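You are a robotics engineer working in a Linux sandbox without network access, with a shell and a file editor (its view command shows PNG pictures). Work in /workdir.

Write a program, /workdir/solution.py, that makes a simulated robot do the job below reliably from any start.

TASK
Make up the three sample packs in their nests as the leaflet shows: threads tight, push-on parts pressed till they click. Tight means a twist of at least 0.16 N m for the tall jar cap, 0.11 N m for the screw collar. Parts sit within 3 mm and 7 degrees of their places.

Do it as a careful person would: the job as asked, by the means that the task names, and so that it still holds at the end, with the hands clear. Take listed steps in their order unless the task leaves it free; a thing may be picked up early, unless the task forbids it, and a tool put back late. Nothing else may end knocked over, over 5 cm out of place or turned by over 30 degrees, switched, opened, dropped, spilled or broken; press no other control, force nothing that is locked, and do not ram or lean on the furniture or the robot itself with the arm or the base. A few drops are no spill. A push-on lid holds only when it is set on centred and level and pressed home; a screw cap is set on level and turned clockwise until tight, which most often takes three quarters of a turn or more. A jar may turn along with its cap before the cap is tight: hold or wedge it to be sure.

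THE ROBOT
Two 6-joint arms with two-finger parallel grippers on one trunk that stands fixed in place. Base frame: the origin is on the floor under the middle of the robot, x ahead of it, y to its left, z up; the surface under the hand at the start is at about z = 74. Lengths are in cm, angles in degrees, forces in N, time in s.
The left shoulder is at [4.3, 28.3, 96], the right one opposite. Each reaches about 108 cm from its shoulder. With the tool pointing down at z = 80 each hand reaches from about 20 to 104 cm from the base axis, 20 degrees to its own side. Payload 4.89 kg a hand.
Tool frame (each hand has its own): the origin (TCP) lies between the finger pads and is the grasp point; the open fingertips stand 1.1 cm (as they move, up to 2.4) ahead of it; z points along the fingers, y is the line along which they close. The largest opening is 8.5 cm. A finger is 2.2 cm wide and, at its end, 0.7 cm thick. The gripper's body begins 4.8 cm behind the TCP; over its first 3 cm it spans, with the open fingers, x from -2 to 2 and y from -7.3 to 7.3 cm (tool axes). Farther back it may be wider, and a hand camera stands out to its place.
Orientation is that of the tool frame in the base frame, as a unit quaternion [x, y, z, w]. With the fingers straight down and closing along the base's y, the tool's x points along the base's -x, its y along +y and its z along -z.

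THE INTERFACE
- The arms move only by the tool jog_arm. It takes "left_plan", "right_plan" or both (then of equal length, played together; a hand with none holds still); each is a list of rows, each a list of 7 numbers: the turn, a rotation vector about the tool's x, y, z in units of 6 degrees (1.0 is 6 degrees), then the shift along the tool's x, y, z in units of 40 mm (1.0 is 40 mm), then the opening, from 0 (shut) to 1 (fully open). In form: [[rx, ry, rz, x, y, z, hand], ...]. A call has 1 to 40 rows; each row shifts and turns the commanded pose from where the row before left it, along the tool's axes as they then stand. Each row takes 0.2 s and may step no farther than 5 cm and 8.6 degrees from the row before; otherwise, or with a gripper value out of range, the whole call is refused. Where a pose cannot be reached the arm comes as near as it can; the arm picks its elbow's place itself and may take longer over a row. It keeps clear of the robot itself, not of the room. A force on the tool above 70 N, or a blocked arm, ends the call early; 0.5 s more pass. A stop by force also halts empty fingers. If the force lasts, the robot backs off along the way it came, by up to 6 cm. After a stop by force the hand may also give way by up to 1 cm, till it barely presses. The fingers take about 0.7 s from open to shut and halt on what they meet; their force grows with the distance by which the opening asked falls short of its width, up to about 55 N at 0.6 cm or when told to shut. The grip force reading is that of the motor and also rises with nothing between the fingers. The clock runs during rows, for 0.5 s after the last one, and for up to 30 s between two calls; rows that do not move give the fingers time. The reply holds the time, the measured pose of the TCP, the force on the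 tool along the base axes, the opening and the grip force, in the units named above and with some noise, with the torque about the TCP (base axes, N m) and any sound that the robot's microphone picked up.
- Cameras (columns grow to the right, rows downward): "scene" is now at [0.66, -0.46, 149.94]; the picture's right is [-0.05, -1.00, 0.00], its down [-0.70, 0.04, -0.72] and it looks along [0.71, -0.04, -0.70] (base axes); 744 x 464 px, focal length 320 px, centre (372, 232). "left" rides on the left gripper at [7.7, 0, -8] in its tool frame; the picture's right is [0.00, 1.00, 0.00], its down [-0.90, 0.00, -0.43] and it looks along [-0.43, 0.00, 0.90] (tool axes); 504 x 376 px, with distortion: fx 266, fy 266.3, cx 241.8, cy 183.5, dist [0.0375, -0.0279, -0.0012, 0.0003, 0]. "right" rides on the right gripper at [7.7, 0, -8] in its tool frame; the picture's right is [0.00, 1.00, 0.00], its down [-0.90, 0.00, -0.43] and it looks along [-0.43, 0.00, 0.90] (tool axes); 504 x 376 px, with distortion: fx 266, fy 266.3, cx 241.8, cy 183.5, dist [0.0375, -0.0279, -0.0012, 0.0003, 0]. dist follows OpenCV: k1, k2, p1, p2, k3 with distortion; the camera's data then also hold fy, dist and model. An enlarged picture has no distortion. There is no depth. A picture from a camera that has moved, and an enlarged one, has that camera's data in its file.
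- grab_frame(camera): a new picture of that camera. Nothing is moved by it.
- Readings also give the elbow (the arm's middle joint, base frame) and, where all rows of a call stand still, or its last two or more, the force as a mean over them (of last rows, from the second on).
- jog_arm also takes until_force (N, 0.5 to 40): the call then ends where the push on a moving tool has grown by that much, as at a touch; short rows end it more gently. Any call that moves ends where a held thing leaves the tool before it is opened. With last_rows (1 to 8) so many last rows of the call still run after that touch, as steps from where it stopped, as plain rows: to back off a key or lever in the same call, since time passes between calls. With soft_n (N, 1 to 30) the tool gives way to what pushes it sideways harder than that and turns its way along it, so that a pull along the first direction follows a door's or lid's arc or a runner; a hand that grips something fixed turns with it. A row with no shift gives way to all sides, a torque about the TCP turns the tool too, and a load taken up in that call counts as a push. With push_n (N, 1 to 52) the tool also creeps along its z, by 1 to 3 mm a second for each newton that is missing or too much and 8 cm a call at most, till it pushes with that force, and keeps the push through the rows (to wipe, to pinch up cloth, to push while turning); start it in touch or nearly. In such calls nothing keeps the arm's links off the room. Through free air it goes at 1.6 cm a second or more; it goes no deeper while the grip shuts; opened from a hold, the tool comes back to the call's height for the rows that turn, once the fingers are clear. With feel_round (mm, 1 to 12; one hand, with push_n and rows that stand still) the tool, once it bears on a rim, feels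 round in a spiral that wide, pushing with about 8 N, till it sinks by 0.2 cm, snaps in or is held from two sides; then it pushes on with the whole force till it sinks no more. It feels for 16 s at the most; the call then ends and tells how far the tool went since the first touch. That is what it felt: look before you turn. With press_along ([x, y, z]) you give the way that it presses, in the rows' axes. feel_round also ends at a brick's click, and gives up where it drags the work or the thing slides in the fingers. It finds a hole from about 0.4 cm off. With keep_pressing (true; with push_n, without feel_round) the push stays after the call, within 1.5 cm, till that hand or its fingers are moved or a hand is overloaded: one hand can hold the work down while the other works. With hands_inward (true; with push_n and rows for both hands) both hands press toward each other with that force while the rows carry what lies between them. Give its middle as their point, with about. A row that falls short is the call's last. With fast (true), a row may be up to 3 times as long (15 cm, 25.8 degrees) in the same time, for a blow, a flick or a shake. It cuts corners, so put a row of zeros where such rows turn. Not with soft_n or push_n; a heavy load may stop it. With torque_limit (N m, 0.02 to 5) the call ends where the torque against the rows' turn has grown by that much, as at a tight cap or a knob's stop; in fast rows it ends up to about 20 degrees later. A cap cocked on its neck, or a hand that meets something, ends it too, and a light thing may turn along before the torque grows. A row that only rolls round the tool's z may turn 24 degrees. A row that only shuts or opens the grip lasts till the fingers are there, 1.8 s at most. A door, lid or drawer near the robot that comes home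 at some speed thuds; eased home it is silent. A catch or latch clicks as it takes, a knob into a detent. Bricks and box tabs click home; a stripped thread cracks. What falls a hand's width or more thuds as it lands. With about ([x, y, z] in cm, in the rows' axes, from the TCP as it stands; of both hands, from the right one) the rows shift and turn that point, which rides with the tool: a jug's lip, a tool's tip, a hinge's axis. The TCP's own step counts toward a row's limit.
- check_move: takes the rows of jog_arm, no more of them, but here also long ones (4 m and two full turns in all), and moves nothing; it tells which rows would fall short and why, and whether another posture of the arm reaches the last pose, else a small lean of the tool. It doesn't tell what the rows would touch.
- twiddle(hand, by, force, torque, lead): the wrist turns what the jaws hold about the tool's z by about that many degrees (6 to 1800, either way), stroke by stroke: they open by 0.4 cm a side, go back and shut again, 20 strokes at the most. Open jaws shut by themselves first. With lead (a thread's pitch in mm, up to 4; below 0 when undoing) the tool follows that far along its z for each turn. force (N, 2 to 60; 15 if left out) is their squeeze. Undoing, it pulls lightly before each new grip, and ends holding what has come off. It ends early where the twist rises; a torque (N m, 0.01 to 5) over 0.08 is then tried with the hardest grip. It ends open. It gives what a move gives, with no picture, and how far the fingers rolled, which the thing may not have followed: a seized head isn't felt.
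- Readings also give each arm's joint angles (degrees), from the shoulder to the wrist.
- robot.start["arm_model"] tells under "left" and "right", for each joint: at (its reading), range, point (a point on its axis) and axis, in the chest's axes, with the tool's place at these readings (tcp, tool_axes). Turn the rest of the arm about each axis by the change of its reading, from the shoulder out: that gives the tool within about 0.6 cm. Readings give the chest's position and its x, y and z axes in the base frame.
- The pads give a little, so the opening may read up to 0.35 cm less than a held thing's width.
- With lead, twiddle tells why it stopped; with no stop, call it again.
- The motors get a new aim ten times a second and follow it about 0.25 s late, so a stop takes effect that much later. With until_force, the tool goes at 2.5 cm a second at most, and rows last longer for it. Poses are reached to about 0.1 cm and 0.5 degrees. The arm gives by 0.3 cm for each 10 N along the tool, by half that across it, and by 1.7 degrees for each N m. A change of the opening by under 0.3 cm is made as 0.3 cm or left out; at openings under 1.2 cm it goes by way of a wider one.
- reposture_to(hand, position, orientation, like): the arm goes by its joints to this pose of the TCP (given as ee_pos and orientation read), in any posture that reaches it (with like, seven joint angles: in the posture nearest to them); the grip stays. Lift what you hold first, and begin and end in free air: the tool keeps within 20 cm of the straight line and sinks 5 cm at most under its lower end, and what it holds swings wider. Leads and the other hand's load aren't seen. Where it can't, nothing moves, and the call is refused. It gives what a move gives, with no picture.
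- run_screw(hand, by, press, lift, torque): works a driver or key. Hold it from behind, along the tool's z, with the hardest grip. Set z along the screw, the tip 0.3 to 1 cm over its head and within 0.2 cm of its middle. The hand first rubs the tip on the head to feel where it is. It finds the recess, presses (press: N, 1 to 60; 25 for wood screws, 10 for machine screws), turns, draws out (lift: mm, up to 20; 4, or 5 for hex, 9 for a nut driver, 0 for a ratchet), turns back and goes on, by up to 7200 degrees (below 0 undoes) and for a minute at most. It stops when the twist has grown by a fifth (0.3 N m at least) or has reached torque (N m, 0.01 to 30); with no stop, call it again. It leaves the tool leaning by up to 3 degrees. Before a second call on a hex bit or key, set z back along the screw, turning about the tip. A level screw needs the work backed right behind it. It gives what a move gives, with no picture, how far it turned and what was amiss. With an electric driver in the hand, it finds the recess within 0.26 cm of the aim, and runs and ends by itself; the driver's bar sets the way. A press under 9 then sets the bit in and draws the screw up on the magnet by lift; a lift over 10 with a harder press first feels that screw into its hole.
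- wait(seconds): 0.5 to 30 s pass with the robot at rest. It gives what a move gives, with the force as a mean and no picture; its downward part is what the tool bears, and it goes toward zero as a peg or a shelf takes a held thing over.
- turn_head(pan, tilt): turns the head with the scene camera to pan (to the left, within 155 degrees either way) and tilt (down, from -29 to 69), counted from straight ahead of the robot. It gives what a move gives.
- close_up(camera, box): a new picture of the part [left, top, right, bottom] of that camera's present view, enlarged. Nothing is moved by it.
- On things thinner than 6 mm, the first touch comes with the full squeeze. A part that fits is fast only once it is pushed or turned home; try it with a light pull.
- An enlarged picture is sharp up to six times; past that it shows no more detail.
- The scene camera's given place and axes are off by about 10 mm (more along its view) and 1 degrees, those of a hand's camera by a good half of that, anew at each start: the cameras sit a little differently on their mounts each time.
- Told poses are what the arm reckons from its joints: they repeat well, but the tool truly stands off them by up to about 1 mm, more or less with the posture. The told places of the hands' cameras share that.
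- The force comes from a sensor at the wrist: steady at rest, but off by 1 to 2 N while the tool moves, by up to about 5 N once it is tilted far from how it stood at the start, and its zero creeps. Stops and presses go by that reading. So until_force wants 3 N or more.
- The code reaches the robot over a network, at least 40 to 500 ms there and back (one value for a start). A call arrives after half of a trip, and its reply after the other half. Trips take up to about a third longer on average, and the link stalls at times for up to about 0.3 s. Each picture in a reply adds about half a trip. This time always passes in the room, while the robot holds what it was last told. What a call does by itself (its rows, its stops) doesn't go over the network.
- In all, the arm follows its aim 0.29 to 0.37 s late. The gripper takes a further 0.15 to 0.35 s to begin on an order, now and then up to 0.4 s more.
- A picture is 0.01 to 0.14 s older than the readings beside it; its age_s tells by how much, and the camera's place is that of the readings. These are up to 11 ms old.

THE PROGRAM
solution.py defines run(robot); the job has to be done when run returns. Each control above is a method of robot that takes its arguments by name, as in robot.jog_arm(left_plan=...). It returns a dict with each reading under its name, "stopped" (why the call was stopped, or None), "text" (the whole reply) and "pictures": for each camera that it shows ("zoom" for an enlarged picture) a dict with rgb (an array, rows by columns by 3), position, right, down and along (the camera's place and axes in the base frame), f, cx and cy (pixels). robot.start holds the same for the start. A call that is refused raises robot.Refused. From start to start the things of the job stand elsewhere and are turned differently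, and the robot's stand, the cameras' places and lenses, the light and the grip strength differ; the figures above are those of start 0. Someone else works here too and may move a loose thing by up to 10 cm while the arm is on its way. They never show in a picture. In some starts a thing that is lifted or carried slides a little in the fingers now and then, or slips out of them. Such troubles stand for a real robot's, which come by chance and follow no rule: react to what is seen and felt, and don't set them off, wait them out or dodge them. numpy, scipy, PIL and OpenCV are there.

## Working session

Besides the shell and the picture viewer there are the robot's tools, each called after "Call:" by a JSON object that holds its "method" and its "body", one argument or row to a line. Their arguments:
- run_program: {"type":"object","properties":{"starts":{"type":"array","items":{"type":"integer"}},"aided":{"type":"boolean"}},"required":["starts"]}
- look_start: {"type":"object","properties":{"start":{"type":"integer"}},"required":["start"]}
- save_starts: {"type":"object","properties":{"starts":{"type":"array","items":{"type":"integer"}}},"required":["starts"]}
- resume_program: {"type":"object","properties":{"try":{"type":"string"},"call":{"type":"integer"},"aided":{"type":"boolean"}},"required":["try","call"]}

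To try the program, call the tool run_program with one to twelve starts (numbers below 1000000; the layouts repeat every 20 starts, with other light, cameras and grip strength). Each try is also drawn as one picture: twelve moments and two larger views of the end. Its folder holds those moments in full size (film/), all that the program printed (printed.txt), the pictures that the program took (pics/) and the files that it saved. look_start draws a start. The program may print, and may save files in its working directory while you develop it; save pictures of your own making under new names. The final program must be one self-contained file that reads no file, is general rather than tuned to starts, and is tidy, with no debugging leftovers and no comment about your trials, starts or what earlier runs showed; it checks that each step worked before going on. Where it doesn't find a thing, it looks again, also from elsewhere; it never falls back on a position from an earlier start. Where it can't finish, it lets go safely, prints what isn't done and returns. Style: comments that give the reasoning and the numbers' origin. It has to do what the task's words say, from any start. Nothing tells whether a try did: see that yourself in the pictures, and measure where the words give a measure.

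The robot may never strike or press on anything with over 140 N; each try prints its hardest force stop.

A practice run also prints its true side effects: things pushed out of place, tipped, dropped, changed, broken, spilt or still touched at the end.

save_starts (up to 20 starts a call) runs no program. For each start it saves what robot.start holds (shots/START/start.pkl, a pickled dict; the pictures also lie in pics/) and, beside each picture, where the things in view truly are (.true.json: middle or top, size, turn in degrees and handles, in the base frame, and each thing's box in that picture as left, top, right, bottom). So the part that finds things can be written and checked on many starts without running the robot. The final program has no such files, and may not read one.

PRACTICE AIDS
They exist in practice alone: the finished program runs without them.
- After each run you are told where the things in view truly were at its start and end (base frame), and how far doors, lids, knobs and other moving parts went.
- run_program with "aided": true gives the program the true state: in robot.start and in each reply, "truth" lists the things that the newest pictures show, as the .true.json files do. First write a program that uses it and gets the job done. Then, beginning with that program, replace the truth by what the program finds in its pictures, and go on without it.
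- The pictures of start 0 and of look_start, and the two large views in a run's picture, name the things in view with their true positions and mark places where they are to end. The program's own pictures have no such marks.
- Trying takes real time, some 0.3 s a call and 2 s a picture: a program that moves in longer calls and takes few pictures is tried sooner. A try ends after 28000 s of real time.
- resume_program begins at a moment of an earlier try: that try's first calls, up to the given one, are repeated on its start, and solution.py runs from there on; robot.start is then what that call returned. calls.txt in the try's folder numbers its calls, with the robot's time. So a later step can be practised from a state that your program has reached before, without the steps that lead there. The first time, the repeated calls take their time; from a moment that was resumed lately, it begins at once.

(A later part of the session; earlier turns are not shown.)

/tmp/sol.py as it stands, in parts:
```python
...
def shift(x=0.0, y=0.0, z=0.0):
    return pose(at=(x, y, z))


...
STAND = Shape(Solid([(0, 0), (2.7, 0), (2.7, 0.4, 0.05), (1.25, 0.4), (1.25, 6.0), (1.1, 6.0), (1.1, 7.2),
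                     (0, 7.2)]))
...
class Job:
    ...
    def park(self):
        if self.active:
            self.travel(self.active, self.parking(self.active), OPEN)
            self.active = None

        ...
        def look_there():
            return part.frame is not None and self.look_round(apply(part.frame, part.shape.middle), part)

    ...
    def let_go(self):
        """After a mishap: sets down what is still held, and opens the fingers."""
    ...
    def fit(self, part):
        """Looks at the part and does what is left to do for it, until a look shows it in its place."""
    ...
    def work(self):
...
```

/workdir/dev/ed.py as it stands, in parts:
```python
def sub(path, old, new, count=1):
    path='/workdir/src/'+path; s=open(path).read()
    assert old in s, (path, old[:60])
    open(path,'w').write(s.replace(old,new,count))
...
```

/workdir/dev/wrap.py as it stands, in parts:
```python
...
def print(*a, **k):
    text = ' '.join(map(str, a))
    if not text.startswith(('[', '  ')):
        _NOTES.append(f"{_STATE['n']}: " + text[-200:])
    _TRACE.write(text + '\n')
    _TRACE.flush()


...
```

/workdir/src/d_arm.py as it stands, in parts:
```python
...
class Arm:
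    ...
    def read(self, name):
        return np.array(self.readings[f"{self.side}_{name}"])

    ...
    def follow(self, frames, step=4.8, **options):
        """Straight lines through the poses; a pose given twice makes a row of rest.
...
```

```bash
cd /workdir && cat src/e_bench.py
```

```text
# ---------------------------------------------------------------------------
# The bench: where things are, and where the hands may go
# ---------------------------------------------------------------------------


class Bench:
    # Maps cover x from 0 to 140 and y from -90 to 90, with x down the rows.
    CELL, CORNER, CELLS = 0.25, np.array([0.0, -90.0]), (560, 720)

    def __init__(self):
        self.parts = leaflet_parts()
        self.fixture = Thing("fixture", Fixture(), PALE, ("sky", "black"))
        self.leaflet = Thing("leaflet", Board(), ("paper",), ("white",))
        self.stand = Thing("dip tube stand", FULL_STAND, PALE, ("sky",))
        self.dip_pump = next(part for part in self.parts if part.shape is DIP_PUMP)
        self.held = None
        self.mat = np.zeros(self.CELLS, np.uint8)
        self.ground = np.zeros(self.CELLS, np.float32)

    def cells(self, points):
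        return (points[..., 1::-1] - self.CORNER[::-1]) / self.CELL

    def at(self, chart, points):
        column, row = np.moveaxis(np.int32(self.cells(points) + 0.5), -1, 0)
        return chart[np.clip(row, 0, self.CELLS[0] - 1), np.clip(column, 0, self.CELLS[1] - 1)]

    def seat(self, part):
        """The part's pose once it is fitted."""
        return self.fixture.frame @ shift(y=part.nest * Fixture.PITCH, z=Fixture.FLOOR + part.seat)

    def pack(self, part):
        return [other for other in self.parts if other.fitted and other.nest == part.nest]

    def hung(self, thing):
        return thing is self.dip_pump and self.stand.shape is FULL_STAND

    def placed(self):
        """Everything whose place on the bench is known."""
        things = [self.fixture, self.leaflet, self.stand, *self.parts]
        return [thing for thing in things if thing.frame is not None and thing is not self.held]

    def over_fixture(self, spot):
        return (abs(apply(inverse(self.fixture.frame), spot)[:2]) < (4.6, 14.5)).all()

    def on_fixture(self, thing):
        """Whether a part was let go at its place, or has been seen there."""
        return bool(thing in self.parts and thing.frame is not None and self.off_seat(thing)[0] < 1.5
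                    and tilt(thing.frame) < 20 and thing.frame[2, 3] > TABLE + 0.7)

    def off_seat(self, part):
        """How far the part's middle is beside and above its place, its tilt, and its turn if that matters."""
        error = inverse(self.seat(part)) @ part.frame
        x, y, z = apply(error, part.shape.middle) - part.shape.middle
        return np.hypot(x, y), z, tilt(error), abs(yaw(error)) if part.label or part.period else 0

    def caught(self, part):
        """Whether a cap or push-on part is down on its pack, which lifting it might take along."""
        beside, above, slant, _ = self.off_seat(part)
        return bool(part.clicks or part.twist) and beside < 0.4 and abs(above) < part.short + 0.35 and slant < 8

    def sits(self, part):
        """The task allows 3 mm and 7 degrees; the limits here leave room for the camera's error.

        A part that is down at its height is centred by its seat, so the sideways limit is only coarse.
        """
        beside, above, slant, turn = self.off_seat(part)
        fast = part.home or not (part.clicks or part.twist)
        return fast and beside < 0.45 and abs(above) < 0.27 and slant < 4.5 and turn < 4

    def read_layout(self, view):
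        """Finds the fixture, the leaflet and the free mat in a view of the whole bench."""
        for thing in (self.fixture, self.leaflet):
            found = view.candidates(thing, [shift(z=TABLE) @ spin(z=a) for a in range(-40, 41, 2)])
            frame, score = max(found, key=lambda entry: entry[1], default=(None, 0))
            thing.frame = frame if score > 0.45 else None
        if self.fixture.frame is None:
            raise Trouble("the fixture is not in sight")
        rows, columns = np.indices(self.CELLS)
        pixels = view.project(np.dstack([rows * self.CELL, columns * self.CELL + self.CORNER[1], 0 * rows + TABLE]))
        mat = np.uint8(view.pick(view.showing(("mat",)), pixels))
        count, patches, stats, _ = cv2.connectedComponentsWithStats(mat)
        paint(self.mat, np.argwhere(patches == 1 + stats[1:, cv2.CC_STAT_AREA].argmax())[:, ::-1], 1)
        # What hides the mat's rear part over more than a part's width is a bin (7.5 cm high),
        # unless it is the leaflet. The partition rises at the mat's far edge, which shows only to 3 cm.
        other = self.mat & ~mat & (rows * self.CELL > self.fixture.frame[0, 3])
        for thing in (self.fixture, self.leaflet):
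            if thing.frame is not None:
                other &= ~view.pick(view.outline(thing.shape.slices(thing.frame), 2.0), pixels)
        bins = cv2.morphologyEx(np.uint8(other), cv2.MORPH_OPEN, np.ones((20, 36), np.uint8))
        self.ground = np.float32(grow(bins, 1 / self.CELL)) * (TABLE + 8)
        self.ground[np.nonzero(self.mat.any(1))[0].max() - int(6 / self.CELL):] = TABLE + 50

    def loose(self):
        return [thing for thing in (self.stand, *self.parts)
                if not (thing is self.held or self.hung(thing) or self.on_fixture(thing))]

    def mask(self, view, wanted):
        """Blinds a view to the packs, and to fixture and leaflet where pale: pale parts look the same."""
        for thing in self.placed():
            if thing not in self.loose() and not self.hung(thing) and thing is not wanted:
                pale = view.showing(PALE) if thing in (self.fixture, self.leaflet) else 1
                view.blind |= view.outline(thing.shape.slices(thing.frame), 0.6) & pale
        return view

    def observe(self, views, wanted=None):
        """Updates the places of the loose things on the mat; returns those that were seen."""
        found = []
        for view in views:
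            self.mask(view, wanted)
            for thing in self.loose():
                for frame, score in view.candidates(thing, thing.rests()):
                    found.append((score + self.likelihood(thing, frame, view, thing is wanted), thing, frame, view))
        seen = []
        for score, thing, frame, view in sorted(found, key=lambda entry: -entry[0]):
            # A label or the pod's cream looks like a small white part; the better match has it.
            beyond = view.eye + 1.5 * (apply(frame, [thing.shape.middle]) - view.eye)
            taken = any(other.shape.hides(other.frame, beyond, view.eye)[0] for other in seen)
            if score > 0.42 and thing not in seen and not taken:
                thing.frame = frame
                seen.append(thing)
        if self.hung(self.dip_pump) and self.stand in seen:
            self.dip_pump.frame = self.stand.frame @ HUNG
            seen.append(self.dip_pump)
        return seen

    def neighbours(self, part):
        return [thing for thing in self.placed() if thing not in (part, self.leaflet)
                and apart(thing.frame, part.frame) < thing.shape.size + 10]

    def observe_fallen(self, views, part):
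        """Fits the likeliest ways that a part may lie to close views, and keeps the best; False if none fits."""
        middle, behind, guesses, tried, fits = apply(part.frame, part.shape.middle), self.neighbours(part), [], [], []
        # It may have landed on the fixture's blocks or in a pocket.
        for rest, level in product(part.rests(), (0, Fixture.FLOOR, Fixture.TOP) if self.over_fixture(middle) else [0]):
            frame, score = views[0].match(part, shift(*middle[:2], level) @ rest, 2)
            guesses.append((score + sum(view.match(part, frame, 0.3)[1] for view in views[1:]), frame))
        for score, frame in sorted(guesses, key=lambda entry: -entry[0]):
            axes = [0, 2] if part.period == 360 else [2]
            if len(tried) == 10 or any((frame * other)[:3, axes].sum(0).min() > 0.95 for other in tried):
                continue
            tried.append(frame)
            for doubt in (1, 0.3):
                spread = doubt * np.array([0.3, 0.3, 0.3, 7, 7, 7])
                frame = measure(views, part.shape, frame, spread, behind=behind, tries=2000)[0]
            # Each edge that shows counts for a pose, each that is missing against it: an open end has more.
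            edges = [view.edges_of(part.shape, frame, behind, faint=True) for view in views]
            fits.append((sum((view.support(*e) - 0.45).sum() for view, e in zip(views, edges) if len(e[0])), frame))
        evidence, frame = max(fits, key=lambda entry: entry[0])
        if evidence < 10 * len(views) or views[0].match(part, frame, 0)[1] < 0.5:
            return False
        part.frame = frame
        if tilt(frame) < 8 and abs(frame[2, 3] - TABLE) < 0.3:
            x, y, _ = apply(frame, part.shape.middle)
            part.frame, part.upset = shift(x, y, TABLE) @ spin(z=yaw(frame)), False
        return True

    def likelihood(self, thing, frame, view, wanted):
        """What to add to a match's score for where it puts the thing."""
        spot = apply(frame, thing.shape.middle)
        if not self.at(self.mat, spot) or self.at(self.ground, spot):
            return -1
        if self.leaflet.frame is not None:
            # The leaflet's own drawings show the same parts.
            if view.pick(view.outline(self.leaflet.shape.slices(self.leaflet.frame), 0), view.project(frame[:3, 3])):
                return -1
        if thing.frame is None:
            return 0
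        way = np.linalg.norm((spot - apply(thing.frame, thing.shape.middle))[:2])
        if way < 2.5 and not thing.upset:
            return 0.1
        # Someone may have moved it by 10 cm; what fell may have rolled anywhere.
        return -1 if way > 13 and not thing.upset else 0 if wanted else -0.3

    def heights(self, without=()):
        """The height of whatever stands on each cell of the bench."""
        chart = np.zeros(self.CELLS, np.float32)
        pieces = [piece for thing in self.placed() if thing not in without
                  for piece in thing.shape.slices(thing.frame)]
        for piece in sorted(pieces, key=lambda piece: piece[:, 2].max()):
            paint(chart, self.cells(piece), float(piece[:, 2].max()))
        return np.maximum(chart, self.ground)

    def crowding(self, arm, frames, gaps, without=(), lift=0.0):
        """A cost for each pose of the hand, endless where it is out of reach or touches something.

        The hand also has to reach `lift` cm above the pose. Returns the costs and the joint angles.
        """
        frames = np.array(frames)
        joints, reached = arm.solve(frames)
        if lift:
            reached &= arm.solve(shift(z=lift) @ frames)[1]
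        hands = np.array([hand_points(gap) for gap in np.atleast_1d(gaps)])
        points, chart = arm.outside(frames, joints, hands), self.heights(without)
        costs = np.where(reached & (points[..., 2].min(1) > TABLE + 0.15), 0, np.inf)
        for room, cost in ((1.5, 1), (0.9, 3), (0.4, np.inf)):
            near = self.at(grow(chart, room / self.CELL), points) + room / 2 > points[..., 2]
            costs[near.any(1)] += cost
        return costs, joints

    def route(self, arm, goal, points):
        """Poses from where the hand is to `goal`: up, across and down, no higher than it has to be.

        If the straight way leads over the leaflet, one that bows towards the robot is taken.
        """
        start, end = arm.frame, arm.solve([goal])[0][0]
        chart = np.maximum(grow(self.heights(), 2.0 / self.CELL), TABLE)
        routes = []
        for bow in (0, 8, 16, 24):
            # Steps of 1.5 cm or 2.7 degrees; every third pose makes one row.
            count = 3 * int(max((apart(start, goal) + 2 * bow) / 4.5, abs(end - arm.joints)[3:].max() / 8.1) + 1)
            share = np.linspace(0, 1, count + 1)[:, None]
            frames = arm.forward(arm.joints + share * (end - arm.joints))[0]
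            frames[:, :3, 3] = start[:3, 3] + share * (goal - start)[:3, 3] - 4 * share * (1 - share) * [bow, 0, 0]
            frames[0], frames[-1] = start, goal
            outside = arm.outside(frames, arm.solve(frames)[0], points)
            z = frames[:, 2, 3] + np.maximum((self.at(chart, outside) + 1.2 - outside[..., 2]).max(1), 0)
            z = (z - 1.0 * abs(np.arange(count + 1)[:, None] - np.arange(count + 1))).max(1)
            frames[:, 2, 3] = np.minimum(np.maximum.accumulate(z), np.maximum.accumulate(z[::-1])[::-1])
            if arm.solve(frames[1:])[1].all():
                climb = max(z.max() - max(start[2, 3], goal[2, 3], TABLE + 18), 0)
                routes.append((3 * climb + bow, frames))
                if climb < 1:
                    break
        if not routes:
            raise Trouble(f"no clear way for the {arm.side} arm")
        frames = min(routes, key=lambda entry: entry[0])[1]
        # The arm lags its aim; a row of rest keeps it from cutting the corners.
        return [frames[0]] * 2 + list(frames[::3]) + [frames[-1], goal]

    def room(self, part):
        """For each cell, how far it is to the mat's edge or to anything but this part."""
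        free = np.uint8(self.heights([part]) == 0) & self.mat
        return cv2.distanceTransform(free, cv2.DIST_L2, 3) * self.CELL

    def free_spots(self, part, arms, count):
        """Places on the mat along a part's way that these arms reach with ease and where a hand has room."""
        spots = np.array([(x, y, TABLE) for x in range(36, 90, 3) for y in range(-60, 61, 3)], float)
        costs = 8 * np.maximum(10 - self.at(self.room(part), spots), 0)
        for end in (part.frame, self.seat(part)):
            costs += np.linalg.norm((spots - end[:3, 3])[:, :2], axis=1) / 2
        for arm in arms:
            costs += 4 * np.maximum(abs(np.linalg.norm((spots - arm.hinges[0])[:, :2], axis=1) - 62) - 12, 0)
        chosen = []
        for _ in range(count):
            chosen.append(spots[costs.argmin()])
            costs[np.linalg.norm(spots - chosen[-1], axis=1) < 8] = np.inf
        return chosen
```

```bash
cd /workdir && sed -n 1,310p src/f_job.py
```

```text
# ---------------------------------------------------------------------------
# The job
# ---------------------------------------------------------------------------


@dataclass
class Plan:
    """How a part is taken, and where it goes: to its seat if `final`, else to a better spot on the mat."""

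    arm: Arm
    grip: np.ndarray
    width: float
    opening: float
    goal: np.ndarray
    final: bool


class Job:
    def __init__(self, robot):
        self.robot, self.readings, self.bench = robot, dict(robot.start), Bench()
        self.arms = [Arm(robot, self.readings, side) for side in ("left", "right")]
        self.active = None
        self.scene_error = np.eye(4)

    # ----- moving about

    def travel(self, arm, goal, opening=None):
        """Takes the hand to a pose, clear of all that is known; the other arm makes room first."""
        if self.active not in (None, arm):
            self.park()
        self.active = arm
        opening = arm.opening if opening is None else opening
        points = [hand_points(float(arm.read("finger_gap"))), hand_points(opening)]
        if arm.load:
            points[1] = apply(arm.hold, arm.load.shape.points[::3])
        route = self.bench.route(arm, goal, np.vstack(points))
        if opening != arm.opening and arm.miss(route[0]) > 1.5:
            # The fingers keep still until they are up among nothing.
            arm.move(route[:1], step=2.5)
        arm.opening = opening
        arm.move(route)

    @staticmethod
    def parking(arm):
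        """Beside the bench's near corner: out of the other arm's way and of the head's view."""
        return shift(42, 54 * arm.sign, TABLE + 30) @ DOWN

    def park(self):
        if self.active:
            self.travel(self.active, self.parking(self.active), OPEN)
            self.active = None

    def aim(self, arm, target, turns, angle, distances):
        """Brings the hand's camera to look at a point, `angle` off the vertical.

        `turns` are the sides to look from (0 is the robot's); turns and distances come best first.
        """
        frames, costs = [], []
        chart = self.bench.heights([thing for thing in self.bench.placed() if apart(thing.frame, shift(*target)) < 3])
        for (i, turn), (j, distance), lean in product(enumerate(turns), enumerate(distances), (0, 10, 20)):
            # Leaning the fingers away from the robot gains reach.
            frame = spin(y=-lean) @ spin(z=turn) @ DOWN
            ray = apply(spin(z=turn) @ spin(y=-angle), (0, 0, -1))
            camera, sight = frame @ arm.mount, target - np.arange(4, distance)[:, None] * ray
            if camera[:3, 2] @ ray > np.cos(np.radians(27)) and (self.bench.at(chart, sight) < sight[:, 2]).all():
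                frames.append(shift(*target - distance * ray - camera[:3, 3]) @ frame)
                costs.append(2 * i + j + lean / 8)
        if not frames:
            return False
        costs = costs + 10 * self.bench.crowding(arm, frames, OPEN, lift=1.0)[0]
        if costs.min() >= 30:
            return False
        self.travel(arm, frames[costs.argmin()], OPEN)
        return True

    def arms_for(self, spot):
        """Both arms, first the one whose shoulder is nearer."""
        return sorted(self.arms, key=lambda arm: np.linalg.norm((spot - arm.hinges[0])[:2]))

    # ----- finding things

    def scene_views(self):
        """The whole bench from the head, and six enlargements that overlap by more than a part."""
        lens = self.robot.grab_frame(camera="scene")["pictures"]["scene"]
        pictures = [lens]
        for x, y in product((50, 86), (42, 0, -42)):
            corners = np.array(list(product((x - 21, x + 21), (y - 25, y + 25), (TABLE, TABLE + 8))))
            pictures.append(enlarge(self.robot, "scene", lens, camera_frame(lens), corners))
        return pictures

    def read_scene(self, pictures, layout=False):
        views = [View(picture, self.scene_error @ camera_frame(picture)) for picture in pictures]
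        if layout:
            self.bench.read_layout(views[0])
        return self.bench.observe(views[1:])

    def survey(self):
        """Finds everything from the head, then puts all three cameras right on the fixture."""
        for arm in self.arms:
            arm.move([shift(z=TABLE + 30 - arm.frame[2, 3]) @ arm.frame, self.parking(arm)])
        for pan, head_tilt in ((0, 48), (10, 42), (-10, 54)):
            self.readings.update(self.robot.turn_head(pan=pan, tilt=head_tilt))
            pictures = self.scene_views()
            try:
                self.read_scene(pictures, layout=True)
                break
            except Trouble as trouble:
                print(f"looking again: {trouble}")
        else:
            raise Trouble("the fixture was not found")
        from_head = self.bench.fixture.frame
        for arm in self.arms[::-1]:
            self.calibrate(arm)
        # The head camera's error of a degree shifts the whole bench by some 2 cm.
        fixture = self.bench.fixture.frame
        self.scene_error = shift(*(fixture - from_head)[:2, 3])
        for thing in self.bench.placed():
            thing.frame = None
        self.read_scene(pictures, layout=True)
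        self.bench.fixture.frame = fixture

    def calibrate(self, arm):
        """Finds how the camera truly sits on the hand, and the fixture's pose, from views all round it."""
        fixture, views, poses = self.bench.fixture, [], []
        points, tangents = fixture.shape.lines
        # Nine unknowns: the camera's shift and turn on its mount, the fixture's x, y and yaw.
        values, spread = np.zeros(9), np.array([0.6] * 6 + [3.0] * 3)

        def placed(values):
            return fixture.frame @ shift(*values[6:8]) @ spin(z=values[8])

        def camera(view):
            return lambda values: inverse(placed(values)) @ view.frame @ nudge(values[:6])

        def misses(values):
            pixels = [view.project(points, camera(view)(values)) - view.project(apply(frame, points))
                      for view, frame in zip(views, poses)]
            return np.r_[np.ravel(pixels), 10 * values / spread]

        for turn, distance in ((0, 30), (-40, 26), (-80, 22), (0, 20), (40, 26), (80, 22)):
            middle = apply(placed(values), (0, 0, Fixture.TOP))
            if not self.aim(arm, middle, [turn, 0.8 * turn], 25, [distance, distance + 3]):
                continue
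            view = arm.look(middle, 12)
            # Each view starts from where those before it put the fixture; the first, from its silhouette.
            frame = view.frame @ inverse(camera(view)(values))
            if not views:
                for changes in ([shift(z=z / 2) for z in range(-5, 6)], [spin(z=a) for a in range(-4, 5)]):
                    frame = max((view.match(fixture, frame @ c, 5) for c in changes), key=lambda entry: entry[1])[0]
            for doubt in (0.2, 0.5, 1.0):
                found = measure([view], fixture.shape, frame, doubt * np.array([1, 1, 1, 0.7, 0.7, 1.5]), tries=4000)[0]
                found, share = measure([view], fixture.shape, found, [0.1, 0.1, 0.2, 0.7, 0.7, 0.5])
                # A true fit bears out over 0.8 of the edges, a false one up to 0.65.
                if share > 0.72:
                    views.append(view)
                    poses.append(found)
                    values = least_squares(misses, values).x
                    break
        if len(views) < 3:
            raise Trouble(f"the {arm.side} camera does not make out the fixture")
        seen = [view.sees(apply(frame, points)) for view, frame in zip(views, poses)]
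        sights = [(view, points[s], tangents[s], camera(view)) for view, s in zip(views, seen)]
        values, share = fit_edges(sights, values, spread, [4, 3, 2, 2])
        if share < 0.5:
            raise Trouble(f"the views of the {arm.side} camera do not agree")
        arm.mount, fixture.frame = arm.mount @ nudge(values[:6]), placed(values)

    def look_round(self, spot, part):
        """Looks down on the mat round a spot, wide enough for a part moved by 10 cm."""
        arm = self.arms_for(spot)[0]
        if not self.aim(arm, spot, [0, 30, -30, 60, -60], 20, [26, 30, 22]):
            return False
        view = arm.look(spot, 16)
        sought = self.bench.stand if self.bench.hung(part) else part
        if part not in self.bench.observe([view], sought):
            return False
        if part.upset and sought is part:
            return self.study(arm, part)
        part.frame, share = self.remeasure(view, part, part.frame, 0.2, 8)
        return share > 0.55 and (sought is part or view.shows(part, part.frame))

    def study(self, arm, part):
        """Settles how a fallen part lies, from close views down on it and onto both its ends."""
        views, middle = [], apply(part.frame, part.shape.middle)
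        along = wrap(yaw(part.frame) + 90, 180) if 45 < tilt(part.frame) < 135 else 70
        for turn, angle in ((0, 5), (along, 40), (wrap(along + 180), 40)):
            if self.aim(arm, middle, turn + np.array([0, 20, -20, 40, -40, 60, -60]), angle, [20, 23, 26]):
                views.append(self.bench.mask(arm.look(middle, part.shape.size + 2), part))
                if len(views) == 1:
                    part.frame = views[0].match(part, part.frame, 4)[0]
                    middle = apply(part.frame, part.shape.middle)
        return bool(views) and self.bench.observe_fallen(views, part)

    def look_at_seat(self, part):
        """Measures a part that was let go on or over its pack; False if it is not there."""
        seat = self.bench.seat(part)
        nearer, turned = self.arms_for(seat[:3, 3])[0], spin(z=yaw(inverse(seat) @ part.frame))
        # The barrel's wall dims the piston too much; that is looked at down the bore.
        angle, distances = (0, [20, 22, 24]) if part.shape is PISTON else (38, [17, 19, 22, 25])
        for arm, turns in ((self.active or nearer, [0, 15, -15]), (nearer, [50, -50, 30, -30])):
            if not self.aim(arm, apply(seat, part.shape.middle), yaw(seat) + np.array(turns), angle, distances):
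                continue
            frames = [seat @ turned @ shift(z=height) for height in (0, part.short, part.entry)]
            view = arm.look([apply(frame, part.shape.points) for frame in frames], 0.7)
            # The wider search is for a cocked part. It finds more chance edges, so it has to fit better.
            for (way, needed), frame in product(((0.1, 0.6), (0.4, 0.78)), frames):
                frame, share = self.remeasure(view, part, frame, way, 20 * way)
                if share > needed and (not part.upset or view.shows(part, frame)):
                    front = view.label(part) if part.label else 0
                    part.frame, part.front_known = frame @ spin(z=front or 0), front is not None
                    return True
        return False

    def remeasure(self, view, part, frame, way, turn):
        """A part's pose from its edges, given about how far off and turned `frame` may be."""
        bench, lying = self.bench, tilt(frame) > 10
        spread = [way, way, 0.07, 0, 0, turn if part.period or lying else 0]
        behind = [bench.stand] if bench.hung(part) else []
        if bench.on_fixture(part):
            spread[2:5], behind = way * np.array([1.5, 15, 15]), [bench.fixture, *bench.pack(part)]
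        elif lying:
            spread[2:5], behind = (0.1, 3, 3), bench.neighbours(part)
        return measure([view], part.shape, frame, spread, behind=behind)

    def confirm(self, arm, part):
        """Measures the part once more from where the hand is; returns the view if it shows the part."""
        view = arm.look(apply(part.frame, part.shape.points), 1.0)
        frame, share = self.remeasure(view, part, part.frame, 0.15, 3)
        if share < 0.5:
            return None
        part.frame = frame
        return view

    def find(self, part):
        """Looks where the part was, then over the whole bench from the head, then patch by patch."""
        def look_there():
            return part.frame is not None and self.look_round(apply(part.frame, part.shape.middle), part)

        def forget():
            part.frame, part.upset = None, True
            if bench.hung(part):
                bench.stand.frame = None

        bench, part.front_known = self.bench, False
        if bench.on_fixture(part):
            if self.look_at_seat(part):
                return
            part.upset = True
        if part.upset and part.frame is not None:
            below = shift(*apply(part.frame, part.shape.middle)[:2], TABLE)
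            if part is bench.dip_pump and bench.stand.frame is not None:
                # It may have dropped back into its stand.
                bench.stand.shape, part.frame = FULL_STAND, bench.stand.frame @ HUNG
                if look_there():
                    return
                bench.stand.shape = STAND
            part.frame = below
        if look_there():
            return
        forget()
        self.park()
        self.read_scene(self.scene_views())
        if look_there():
            return
        for y, x in product((12, 38, -12, -38), (45, 66, 87)):
            forget()
            if self.look_round(np.array([x, y, TABLE]), part) and look_there():
                return
        raise Trouble(f"the {part.name} is nowhere to be seen")

    def find_front(self, arm, part):
        """Looks at a container from side after side until its label shows, and turns its frame to it."""
        def look_from(side):
            target = apply(part.frame, (0, 0, np.mean(part.label[:2])))
            turns = yaw(part.frame) + side + np.array([0, 15, -15, 30, -30])
            view = self.aim(arm, target, turns, 38, [17, 19, 22, 25]) and self.confirm(arm, part)
            if view:
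                return view.label(part)
            unseen.append(side)
            return None

        part.frame, unseen = part.frame @ spin(z=-90 * round(yaw(part.frame) / 90)), []
        for side in (0, 90, -90, 180):
            front = look_from(side)
            if front is not None:
                # Seen at a slant, a label that bends round a part gives its place only to 4 degrees.
                closer = look_from(front) if abs(wrap(front - side)) > 50 and not part.period else None
                front = front if closer is None else closer
                break
        else:
            # It is taken to be on a side that the arm could not get round to; the nest will show.
            front = unseen[-1] if unseen else 0
        part.frame, part.front_known = part.frame @ spin(z=front), True

    # ----- taking and setting down

    def plan(self, part):
        """Prefers a grip that also seats the part; else finds a stop on the mat that brings it nearer to that."""
        bench, arms = self.bench, self.arms_for(part.frame[:3, 3])
        seats = [bench.seat(part) @ spin(z=turn) for turn in range(0, 1 if part.label or part.period else 360, 15)]
        stops = [(part.righting_grips, range(0, 360, 30)), (part.shifting_grips, (-30, 0, 30))]
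        # Righting takes a hand that leans low, so a part that lies in a tight place is first taken out of it.
        if 45 < tilt(part.frame) < 135 and bench.at(bench.room(part), apply(part.frame, part.shape.middle)) < 7:
            stops.reverse()
        for find_grips, turns in [(part.seating_grips, ()), *stops]:
            grips = find_grips()
            for arm in arms if grips else ():
                spots = bench.free_spots(part, [arm, self.arms_for(seats[0][:3, 3])[0]], 2)
```

```bash
cd /workdir && sed -n 310,600p src/f_job.py; cat dev/drop.py dev/wrap.py dev/mk.sh
```

```text
                spots = bench.free_spots(part, [arm, self.arms_for(seats[0][:3, 3])[0]], 2)
                places = [shift(*spot) @ spin(z=turn) for spot in spots for turn in turns] or seats
                plan = self.best_plan(part, arm, grips, places, final=not turns)
                if plan:
                    return plan
        raise Trouble(f"no grip on the {part.name} is free and in reach")

    def best_plan(self, part, arm, grips, places, final):
        def slant(frames):
            return np.array([180 - tilt(frame) for frame in frames])

        # What bears the part is no obstacle: the grip is chosen to clear that.
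        bench, pack = self.bench, self.bench.pack(part)
        support = [bench.stand] if bench.hung(part) else pack * bench.on_fixture(part)
        picks, widths = np.array([part.frame @ grip.tool for grip in grips]), np.array([grip.width for grip in grips])
        # 0.8 cm of play on each side, or half that where the part stands close to others.
        for play in (1.6, 0.8):
            openings = np.minimum(widths + play, OPEN)
            costs, joints = bench.crowding(arm, picks, openings, [part, *support], lift=4.0)
            costs += (slant(picks) / 25 + 8 * abs(picks[:, 2, 1]) + [grip.cost for grip in grips]
                      + abs(joints - arm.joints)[:, 5] / 300)
            pairs = [(i, place @ grips[i].lie) for i in np.argsort(costs)[:30] if costs[i] < np.inf for place in places]
            if not pairs:
                continue
            chosen = [i for i, _ in pairs]
            puts = [shift(z=part.short * final) @ goal @ grips[i].tool for i, goal in pairs]
            lift = part.entry - part.short + 2 if final else 4.0
            totals, ends = bench.crowding(arm, puts, np.minimum(widths[chosen] + 1, OPEN), [part, *pack * final], lift)
            totals += costs[chosen] + slant(puts) / 25 + abs(ends - joints[chosen])[:, 5] / 200
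            # The camera sees most from the robot's side, and the arm has most room there.
            totals += abs(ends[:, 5]) / 300
            if totals.min() < np.inf:
                i, goal = pairs[totals.argmin()]
                return Plan(arm, grips[i].tool, widths[i], openings[i], goal, final)
        return None

    def take(self, arm, part, plan):
        """Measures the part once more from just above, then lowers the fingers round it and shuts them."""
        def over(height):
            return shift(z=height) @ part.frame @ plan.grip

        top = apply(part.frame, part.shape.points)[:, 2].max()
        clear = top + 1.0 - apply(over(0), hand_points(plan.opening))[:, 2].min()
        self.travel(arm, over(clear), plan.opening)
        if not self.confirm(arm, part):
            raise Trouble(f"the {part.name} is not where it was")
        arm.move([over(clear - 0.5)], step=1.0)
        if arm.follow([over(0)], step=0.45, until_force=8) and arm.miss(over(0)) > 0.3:
            part.upset = True
            raise Trouble(f"the fingers met something beside the {part.name}")
        arm.trim(over(0))
        # Shutting pushes the part to the middle between the pads.
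        hold = inverse(arm.frame) @ part.frame
        hold[1, 3] -= (hold @ plan.grip)[1, 3]
        arm.jaws(0)
        # The pads give: the opening reads up to 0.35 cm under the width.
        if not -0.45 < arm.read("finger_gap") - plan.width < 0.25:
            part.upset = True
            raise Trouble(f"the fingers did not shut on the {part.name}")
        arm.load, arm.hold, arm.width, self.bench.held = part, hold, arm.read("finger_gap"), part
        if self.bench.hung(part):
            self.bench.stand.shape = STAND

    def check_hold(self, arm, view):
        """Measures the part in the fingers; it may have slid along them or swung between them."""
        part, tool = arm.load, arm.frame
        turn = 1.0 if part.period else 0
        slid, share = measure([view], part.shape, tool @ arm.hold, [0.06, 0.03, 0.25, 0, 0.3, turn], tool)
        swung, better = measure([view], part.shape, tool @ arm.hold, [0.2, 0.03, 0.4, 0, 7, turn], tool)
        # A small part shows its tilt only to some 2 degrees, so a swing has to fit clearly better.
        if better > share + 0.15:
            slid, share = swung, better
        if share > 0.45:
            arm.hold = inverse(tool) @ slid
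        return share > 0.45

    def release(self, arm):
        """Opens just enough to come free, and draws the fingers up past the part's top."""
        part = arm.load
        part.frame, arm.load, self.bench.held = arm.frame @ arm.hold, None, None
        gap = float(arm.read("finger_gap"))
        heights = apply(part.frame, part.shape.points)[:, 2] - apply(arm.frame, hand_points(gap))[:, 2].min()
        across = abs(apply(arm.hold, part.shape.points)[heights > 0.4, 1])
        arm.jaws(max(2 * across.max(initial=0) + 0.7, gap + 1.0))
        goal = shift(z=max(heights.max(), 0) + 1.0) @ arm.frame
        # Coming off a pressed part can read as its loss and end the first call.
        arm.follow([goal], step=1.5)
        if arm.miss(goal) > 0.5:
            arm.move([goal], step=1.5)

    def set_down(self, arm, goal):
        part = arm.load
        self.travel(arm, shift(z=2) @ goal @ inverse(arm.hold))
        self.check_hold(arm, arm.look(apply(arm.frame @ arm.hold, part.shape.points), 1.0))
        arm.move([shift(z=1.2) @ goal @ inverse(arm.hold)], step=1.0)
        self.lower(arm)
        part.upset = tilt(goal) > 5

    def lower(self, arm):
        """Lowers the load, or else the fingertips, until they touch, and lets go."""
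        way = apply(arm.frame, hand_points(arm.width))[:, 2].min() - TABLE
        arm.follow([shift(z=-way) @ arm.frame], step=0.25, until_force=4)
        self.release(arm)

    # ----- fitting

    def line_up(self, arm, goal):
        """Measures the held part and its seat in one picture, so that the arm's own errors cancel."""
        part, bench = arm.load, self.bench
        mouth = apply(goal, (0, 0, part.entry))
        rim = mouth + 2.5 * np.array([(1, 1, 0), (1, -1, 0), (-1, 1, 0), (-1, -1, 0), (0, 0, -1.2)])
        view = arm.look(np.vstack([apply(arm.frame @ arm.hold, part.shape.points), rim]), 0.7)
        self.check_hold(arm, view)
        part.frame = arm.frame @ arm.hold
        below = Group(bench.pack(part) or [bench.fixture], mouth)
        moved, share = measure([view], below, np.eye(4), [0.08, 0.08, 0.03, 0, 0, 0], behind=[part])
        seat = bench.seat(part)
        return shift(*(seat - goal)[:3, 3] + (share > 0.4) * moved[:3, 3] * [1, 1, 0]) @ goal

    def insert(self, arm, goal):
        """Lowers the part until it meets resistance; True if that is where it should be."""
        part = arm.load

        def tool(height):
            return shift(z=height) @ goal @ inverse(arm.hold)

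        def left():
            return (arm.frame @ arm.hold)[2, 3] - goal[2, 3] - part.short

        arm.move([tool(part.entry + 0.5)], step=1.0)
        arm.trim(tool(part.entry + 0.5))
        # A chamfer that guides the part adds some newtons of drag, so a stop is tried again harder.
        for force in (5, 12):
            arm.follow([tool(part.short - 0.35)], step=0.25, until_force=force)
            if left() < 0.33:
                return True
        arm.rest(3, push_n=10, feel_round=3)
        arm.follow([shift(z=-max(left(), 0) - 0.3) @ arm.frame], step=0.25, until_force=8)
        return left() < 0.33

    def press(self, arm):
        """Pushes, harder each time, until the part clicks; push fits take up to 45 N."""
        for force in (20, 35, 50):
            if not arm.clicked:
                arm.rest(8, push_n=force)
        return arm.clicked

    def press_top(self, arm, part):
        """Presses a part home with the shut fingertips, where it slid in the grip or was let go early."""
        top = apply(part.frame, (0, 0, part.shape.height))
        frames = [shift(*top) @ spin(z=turn) @ DOWN @ shift(z=-tip(0) - 0.8) for turn in (0, 30, -30, 60, -60)]
        costs = self.bench.crowding(arm, frames, 0, [part, *self.bench.pack(part)])[0]
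        above = frames[costs.argmin()]
        self.travel(arm, above, 0)
        arm.trim(above)
        arm.clicked = False
        arm.follow([shift(z=-1.2) @ above], step=0.25, until_force=5)
        # What bears the whole 50 N without a sound had gone home before.
        part.home = self.press(arm) or arm.read("force")[2] > 45
        arm.follow([above], step=1.0)

    def roll_range(self, arm, lowest):
        """How far the hand can roll back and ahead from a pose over a pack, in degrees clockwise."""
        part, rolls = arm.load, np.arange(-340, 341, 10)
        frames = [lowest @ spin(z=roll) for roll in rolls]
        costs = self.bench.crowding(arm, frames, part.width + 1.0, self.bench.pack(part))[0]
        last = arm.joints[5] - arm.axes[5, 2] * rolls
        blocked = (costs == np.inf) | (last < arm.limits[5, 0]) | (last > arm.limits[5, 1])
        return (max(rolls[blocked & (rolls < 0)], default=-350) + 10,
                min(rolls[blocked & (rolls > 0)], default=350) - 10)

    def screw(self, arm, goal):
        """Turns the held cap clockwise, stroke by stroke, until the wrist feels it tight.

        Each stroke begins with a new, upright grip. The pocket keeps the square container from turning along.
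        """
        part, grip = arm.load, arm.load.grip(0)
        lowest = shift(*(arm.frame @ arm.hold)[:2, 3], goal[2, 3]) @ spin(z=yaw(arm.frame @ DOWN)) @ grip
        back, ahead = self.roll_range(arm, lowest)
        roll, turned, drags = 0, 0, []
        # The threads take some two turns; one that takes four has not caught.
        while turned < 1440 and ahead - back > 20:
            arm.load = None
            arm.jaws(part.width + 1.0)
            # A running thread drags with 0.03 N m over what the sensor reads with the fingers open.
            drags.append(arm.read("wrist_torque")[2] + 0.03)
            count = int((roll - back) / 23) + 1
            arm.jog([[0, 0, (back - roll) / count / 6, 0, 0, 0]] * count + [[0] * 6])
            arm.trim(shift(z=part.short / 2) @ lowest @ spin(z=back))
            arm.jaws(0)
            arm.load, arm.hold, roll, step = part, inverse(grip), back, 3
            while roll + step <= ahead:
                arm.jog([[0, 0, step / 6, 0, 0, 0], [0] * 6], push_n=5)
                roll, turned, twist = roll + step, turned + step, arm.read("wrist_torque")[2]
                rise = twist - np.median(drags)
                # With the drag, this is half as much again as the task asks, and short of the thread's end.
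                if rise > 1.3 * part.twist:
                    return True
                # The twist rises over the last 30 degrees, so steps of 20 feel it before the hard stop.
                step = 20 if rise < 0.035 else 3
                drags += [twist] * (step == 20)
        return False

    def assemble(self, arm, goal):
        """Brings the held part to its seat, fits it and lets go."""
        part, arm.clicked = arm.load, False
        if not self.bench.caught(part):
            part.home = False
            for _ in range(3):
                self.travel(arm, shift(z=part.entry + 1.3) @ goal @ inverse(arm.hold))
                goal = self.line_up(arm, goal)
                if self.insert(arm, goal):
                    break
            else:
                raise Trouble(f"the {part.name} does not go onto its seat")
        elif part.period:
            arm.trim(arm.frame @ spin(z=yaw(inverse(goal) @ part.frame)))
        if part.twist:
            part.home = self.screw(arm, goal)
        elif part.clicks and not part.home:
            part.home = self.press(arm)
        self.release(arm)

    def let_go(self):
        """After a mishap: sets down what is still held, and opens the fingers."""
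        arm = self.active
        if arm is None:
            return
        part, gap = arm.load, float(arm.read("finger_gap"))
        if part and gap < 0.3:
            # It is looked for under the place where it left the fingers.
            part.frame, part.upset, arm.load, self.bench.held = arm.frame @ arm.hold, True, None, None
        elif part:
            if gap < arm.width - 0.4:
                # It was caught again by a thinner place, and may hang as low as from its very top.
                top = apply(arm.hold, part.shape.points)[:, 2].min()
                arm.hold, arm.width = shift(z=tip(gap) - top) @ arm.hold, gap
            lie = part.lying(pose((arm.frame @ arm.hold)[:3, :3]))
            try:
                self.set_down(arm, shift(*self.bench.free_spots(part, [arm], 1)[0]) @ lie)
            except Trouble:
                arm.width = 0.0
                self.lower(arm)
            part.upset = True
        elif arm.opening == 0 and gap > 0.3:
            arm.jaws(gap + 1.5)

    def fit(self, part):
        """Looks at the part and does what is left to do for it, until a look shows it in its place."""
        bench, troubles = self.bench, []
        # An upturned part in a tight place takes five rounds; the same trouble four times over will not mend.
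        for _ in range(16):
            try:
                self.let_go()
                self.find(part)
                arm = self.arms_for(part.frame[:3, 3])[0]
                if part.label and not part.front_known and tilt(part.frame) < 15:
                    self.find_front(arm, part)
                if bench.sits(part):
                    part.frame, part.fitted = bench.seat(part), True
                    return
                if part.clicks and bench.caught(part) and not part.home:
                    self.press_top(arm, part)
                    continue
                plan = self.plan(part)
                self.take(plan.arm, part, plan)
                (self.assemble if plan.final else self.set_down)(plan.arm, plan.goal)
            except Trouble as trouble:
                print(f"trying again: {trouble}")
                troubles.append(str(trouble))
                if troubles.count(str(trouble)) == 4:
                    return

    def work(self):
        self.survey()
        for part in self.bench.parts:
            before = self.bench.parts[:self.bench.parts.index(part)]
            if all(other.fitted for other in before if other.nest == part.nest):
                self.fit(part)
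        self.park()


def run(robot):
    job = Job(robot)
    try:
        job.work()
    except (Trouble, robot.Refused) as trouble:
        print(f"stopped: {trouble}")
    missing = [part.name for part in job.bench.parts if not part.fitted]
    print("not done: " + ", ".join(missing) if missing else "all three packs are made up")

# ---- dev: lets parts fall while they are carried
_DROP = dict(now=None, done=set(), rng=None, chance=1.0, only=None)
_travel0, _jog0, _init0 = Job.travel, Arm.jog, Job.__init__


def _init(self, robot):
    _init0(self, robot)
    _DROP['rng'] = np.random.default_rng(int(abs(sum(robot.start['left_ee_pos']) * 1000 + robot.start['pictures']['scene']['f'] * 1000 + robot.start['pictures']['left']['f'] * 1000)))


def _travel(self, arm, goal, opening=None):
    if arm.load and arm.load.name not in _DROP['done']:
        _DROP['done'].add(arm.load.name)
        if (arm.load.name in _DROP['only']) if _DROP['only'] else _DROP['rng'].random() < _DROP['chance']:
            arm.move([shift(z=_DROP['rng'].uniform(1, 8)) @ arm.frame])
            _DROP['now'] = _DROP['rng'].uniform(0.15, 0.7)
    _travel0(self, arm, goal, opening)


def _jog(self, rows, **options):
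    if _DROP['now'] is None:
        return _jog0(self, rows, **options)
    k, _DROP['now'] = max(int(len(rows) * _DROP['now']), 3), None
    wide = min((float(self.read('finger_gap')) + 1.2) / OPEN, 1)
    plan = [[*map(float, row), wide if i >= k - 1 else 0.0] for i, row in enumerate(rows[:k + 1])]
    self.readings.update(self.robot.jog_arm(**{f"{self.side}_plan": plan}))
    print(f"DROP {self.load.name} at {self.frame[:3, 3]}")
    self.readings.update(self.robot.jog_arm(**{f"{self.side}_plan": [[0, 0, 0, 0, 0, 0, wide]] * 2}))
    return _jog0(self, [[0] * 6])


Job.travel, Arm.jog, Job.__init__ = _travel, _jog, _init


# ======================= development wrapper (not part of the final program) =======================
import pickle as _pickle, time as _time, traceback as _tb, functools as _ft
np.set_printoptions(precision=2, suppress=True, linewidth=200)
_plain_run = run
_LOG = []
_STATE = dict(truth={}, n=0, depth=0, job=None, t=0.0)
_NOTES = []
_print = print
_TRACE = open('trace.txt', 'w')


def print(*a, **k):
    text = ' '.join(map(str, a))
    if not text.startswith(('[', '  ')):
        _NOTES.append(f"{_STATE['n']}: " + text[-200:])
    _TRACE.write(text + '\n')
    _TRACE.flush()


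def _say(*a):
    print(f"[{_STATE['n']:4d} {_STATE['t']:6.1f}]" + "  " * _STATE['depth'], *a, flush=True)


class _Proxy:
    def __init__(self, robot):
        self._r, self.Refused, self.start = robot, robot.Refused, robot.start
        self._note('start', {}, robot.start)

    def _note(self, name, kw, r):
        slim = dict(r)
        slim['pictures'] = {k: {a: b for a, b in p.items() if a != 'rgb'} for k, p in r.get('pictures', {}).items()}
        _LOG.append((name, kw, slim))
        _STATE['t'] = r.get('time', _STATE['t'])
        for t in r.get('truth') or []:
            _STATE['truth'][t['name']] = t

    def __getattr__(self, name):
        def call(**kw):
            try:
                r = getattr(self._r, name)(**kw)
            except self.Refused as e:
                _STATE['n'] += 1
                _LOG.append((name, kw, str(e)))
                _say('REFUSED', name, e)
                raise
            _STATE['n'] += 1
            self._note(name, kw, r)
            if name == 'jog_arm':
                side = 'left' if 'left_plan' in kw else 'right'
                opt = {k: v for k, v in kw.items() if not k.endswith('_plan')}
                heard = [l for l in r['text'].split('\n') if 'heard' in l]
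                if (opt and opt != {'push_n': 5}) or r['stopped'] or heard:
                    _say('jog', len(kw[side + '_plan']), opt, 'z', r[side + '_ee_pos'][2], 'F', r[side + '_force'], 'Tz', r[side + '_wrist_torque'][2],
                         'gap', r[side + '_finger_gap'], (r['stopped'] or '')[:70], heard or '')
            return r
        return call


def _err(part, frame=None):
    t = _STATE['truth'].get(part.name)
    frame = part.frame if frame is None else frame
    if frame is None:
        return f"{part.name}: none"
    mid = apply(frame, (-0.85 * (part.shape is SPOUT), 0, part.shape.height / 2))
    s = f"{part.name} at {mid} yaw {yaw(frame):.0f} tilt {tilt(frame):.0f}"
    if t:
        s += f" ERR {mid - t['centre']} yaw {wrap(yaw(frame) - t['yaw'] - 90):.0f} truetilt {t['tilt']}"
    return s


def _trace(cls, name, before=None, after=None):
    inner = getattr(cls, name)

    @_ft.wraps(inner)
    def outer(*a, **k):
        if before:
            _say(name, before(*a, **k))
        _STATE['depth'] += 1
        try:
            r = inner(*a, **k)
        finally:
            _STATE['depth'] -= 1
        if after:
            _say(name, '->', after(r, *a, **k))
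        return r
    setattr(cls, name, outer)


def _six(f):
    return np.r_[f[:3, 3], rotvec(f)]


def _hooks():
    exec(open('/dev/null').read())


_trace(Job, 'fit', lambda j, p: '=========== ' + p.name, lambda r, j, p: f"{p.name} fitted={p.fitted}")
_trace(Job, 'survey', None, lambda r, j: '\n      '.join([''] + [_err(p) for p in j.bench.parts]))
_trace(Job, 'calibrate', None, lambda r, j, a: f"{a.side} mount {_six(inverse(inverse(a.home_frame) @ camera_frame(a.lens)) @ a.mount)} fixture {_six(j.bench.fixture.frame)}")
_trace(Job, 'look_round', None, lambda r, j, s, p: f"{r} {_err(p)}")
_trace(Job, 'find_front', None, lambda r, j, a, p: _err(p))
_trace(Job, 'plan', None, lambda r, j, p: f"{r.arm.side} final={r.final} pick yaw {yaw(p.frame @ r.grip @ DOWN):.0f} slant {180 - tilt(p.frame @ r.grip):.0f} put yaw {yaw(r.goal @ r.grip @ DOWN):.0f} slant {180 - tilt(r.goal @ r.grip):.0f} tilt {tilt(r.goal):.0f} open {r.opening:.1f} goal {r.goal[:3, 3]}")
_trace(Job, 'take', None, lambda r, j, a, p, pl: f"{_err(p)} gap {a.read('finger_gap')} hold {_six(a.hold @ DOWN)}")
_trace(Job, 'check_hold', None, lambda r, j, a, v: f"{r} {_err(a.load, a.frame @ a.hold)} hold {a.hold[:3, 3]}")
_trace(Job, 'line_up', None, lambda r, j, a, g: f"{r[:3, 3] - j.bench.seat(a.load)[:3, 3]}")
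_trace(Job, 'insert', None, lambda r, j, a, g: f"{r} left {((a.frame @ a.hold)[:3, 3] - g[:3, 3])}")
_trace(Job, 'press', None, lambda r, j, a, *k: f"{r}")
_trace(Job, 'screw', None, lambda r, j, a, *k: f"{r}")
_trace(Job, 'look_at_seat', None, lambda r, j, p: f"{r} {_err(p)} off seat {np.array(j.bench.off_seat(p))}")
_trace(Job, 'press_top', lambda j, a, p: p.name, lambda r, j, a, p: p.home)
_trace(Job, 'set_down', lambda j, a, g: f"{g[:3, 3]} tilt {tilt(g):.0f}")
_measure0 = measure


def measure(views, shape, f, *a, **k):
    r = _measure0(views, shape, f, *a, **k)
    if len(views) == 1:
        _say(f"measure -> share {r[1]:.2f} moved {r[0][:3, 3] - f[:3, 3]} {rotvec(r[0] @ inverse(f))}")
    return r


_RECS = []
_look0, _jobinit = Arm.look, Job.__init__


def _job_init(self, robot):
    _STATE['job'] = self
    _jobinit(self, robot)


def _look(arm, *a, **k):
    import sys, copy
    view = _look0(arm, *a, **k)
    f, callers, part, b = sys._getframe(1), [], None, _STATE['job'].bench
    while f and f.f_code.co_name != 'work':
        callers.append(f.f_code.co_name)
        if part is None and f.f_locals.get('part') is not None:
            part = f.f_locals['part'].name
        f = f.f_back
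    _RECS.append(dict(n=_STATE['n'], side=arm.side, tool=arm.frame, mount=arm.mount.copy(), gap=float(arm.read('finger_gap')), callers=callers, part=part,
                      pic=_LOG[-1][2]['pictures']['zoom'], truth=copy.deepcopy(_STATE['truth']), fresh=[t['name'] for t in _LOG[-1][2].get('truth') or []],
                      hold=arm.hold if arm.load else None, fitted=[p.name for p in b.parts if p.fitted],
                      frames={t.name: (None if t.frame is None else t.frame.copy()) for t in [b.fixture, b.leaflet, b.stand, *b.parts]}))
    return view


Arm.look, Job.__init__ = _look, _job_init
_trace(Job, 'study', None, lambda r, j, a, p: f"{r} {_err(p)}")


def run(robot):
    try:
        _plain_run(_Proxy(robot))
    except Exception:
        _tb.print_exc()
        print(_tb.format_exc())
    finally:
        _pickle.dump(_LOG, open('log.pkl', 'wb'))
        _pickle.dump(_RECS, open('recs.pkl', 'wb'))
        _print('\n'.join(_NOTES)[-900:])
#!/bin/bash
# dev build: src + wrapper; "final": src only
cd /workdir
if [ "$1" = final ]; then cat src/[a-z]_*.py > solution.py; else cat src/[a-z]_*.py dev/wrap.py $1 > solution.py; fi
python3 -c "import ast;ast.parse(open('solution.py').read())" && wc -l solution.py
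```

```bash
cd /workdir && cat dev/ed.py && python3 - <<'EOF'
exec(open('dev/ed.py').read())
sub('f_job', '''                self.fit(part)
        self.park()


def run(robot):
    job = Job(robot)
    try:
        job.work()
    except (Trouble, robot.Refused) as trouble:
        print(f"stopped: {trouble}")
''', '''                self.fit(part)

    def withdraw(self):
        """Lets go of whatever is held and takes the hands clear."""
        for _ in range(3):
            try:
                self.let_go()
                self.park()
                return
            except (Trouble, self.robot.Refused) as trouble:
                print(f"trying again: {trouble}")
                self.active.follow([shift(z=4) @ self.active.frame], step=1.0)


def run(robot):
    job = Job(robot)
    try:
        job.work()
    except (Trouble, robot.Refused) as trouble:
        print(f"stopped: {trouble}")
    job.withdraw()
''')
sub('f_job', '''                if look_there():
                    return
                bench.stand.shape = STAND''', '''                if look_there():
                    part.upset = False
                    return
                bench.stand.shape = STAND''')
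EOF
dev/mk.sh
```

```text
def sub(path, old, new, count=1):
    path='/workdir/src/'+path; s=open(path).read()
    assert old in s, (path, old[:60])
    open(path,'w').write(s.replace(old,new,count))
def between(path, a, b, new):
    path='/workdir/src/'+path; s=open(path).read(); i=s.index(a); j=s.index(b,i) if b else len(s)
    open(path,'w').write(s[:i]+new+s[j:])
1943 solution.pyTraceback (most recent call last):
  File "<stdin>", line 2, in <module>
  File "<string>", line 2, in sub
FileNotFoundError: [Errno 2] No such file or directory: '/workdir/src/f_job'
```

```bash
cd /workdir && python3 - <<'EOF'
exec(open('dev/ed.py').read())
sub('f_job.py', '''                self.fit(part)
        self.park()


def run(robot):
    job = Job(robot)
    try:
        job.work()
    except (Trouble, robot.Refused) as trouble:
        print(f"stopped: {trouble}")
''', '''                self.fit(part)

    def withdraw(self):
        """Lets go of whatever is held and takes the hands clear."""
        for _ in range(3):
            try:
                self.let_go()
                self.park()
                return
            except (Trouble, self.robot.Refused) as trouble:
                print(f"trying again: {trouble}")
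                self.active.follow([shift(z=4) @ self.active.frame], step=1.0)


def run(robot):
    job = Job(robot)
    try:
        job.work()
    except (Trouble, robot.Refused) as trouble:
        print(f"stopped: {trouble}")
    job.withdraw()
''')
sub('f_job.py', '''                if look_there():
                    return
                bench.stand.shape = STAND''', '''                if look_there():
                    part.upset = False
                    return
                bench.stand.shape = STAND''')
EOF
dev/mk.sh
```

```text
1955 solution.py
```

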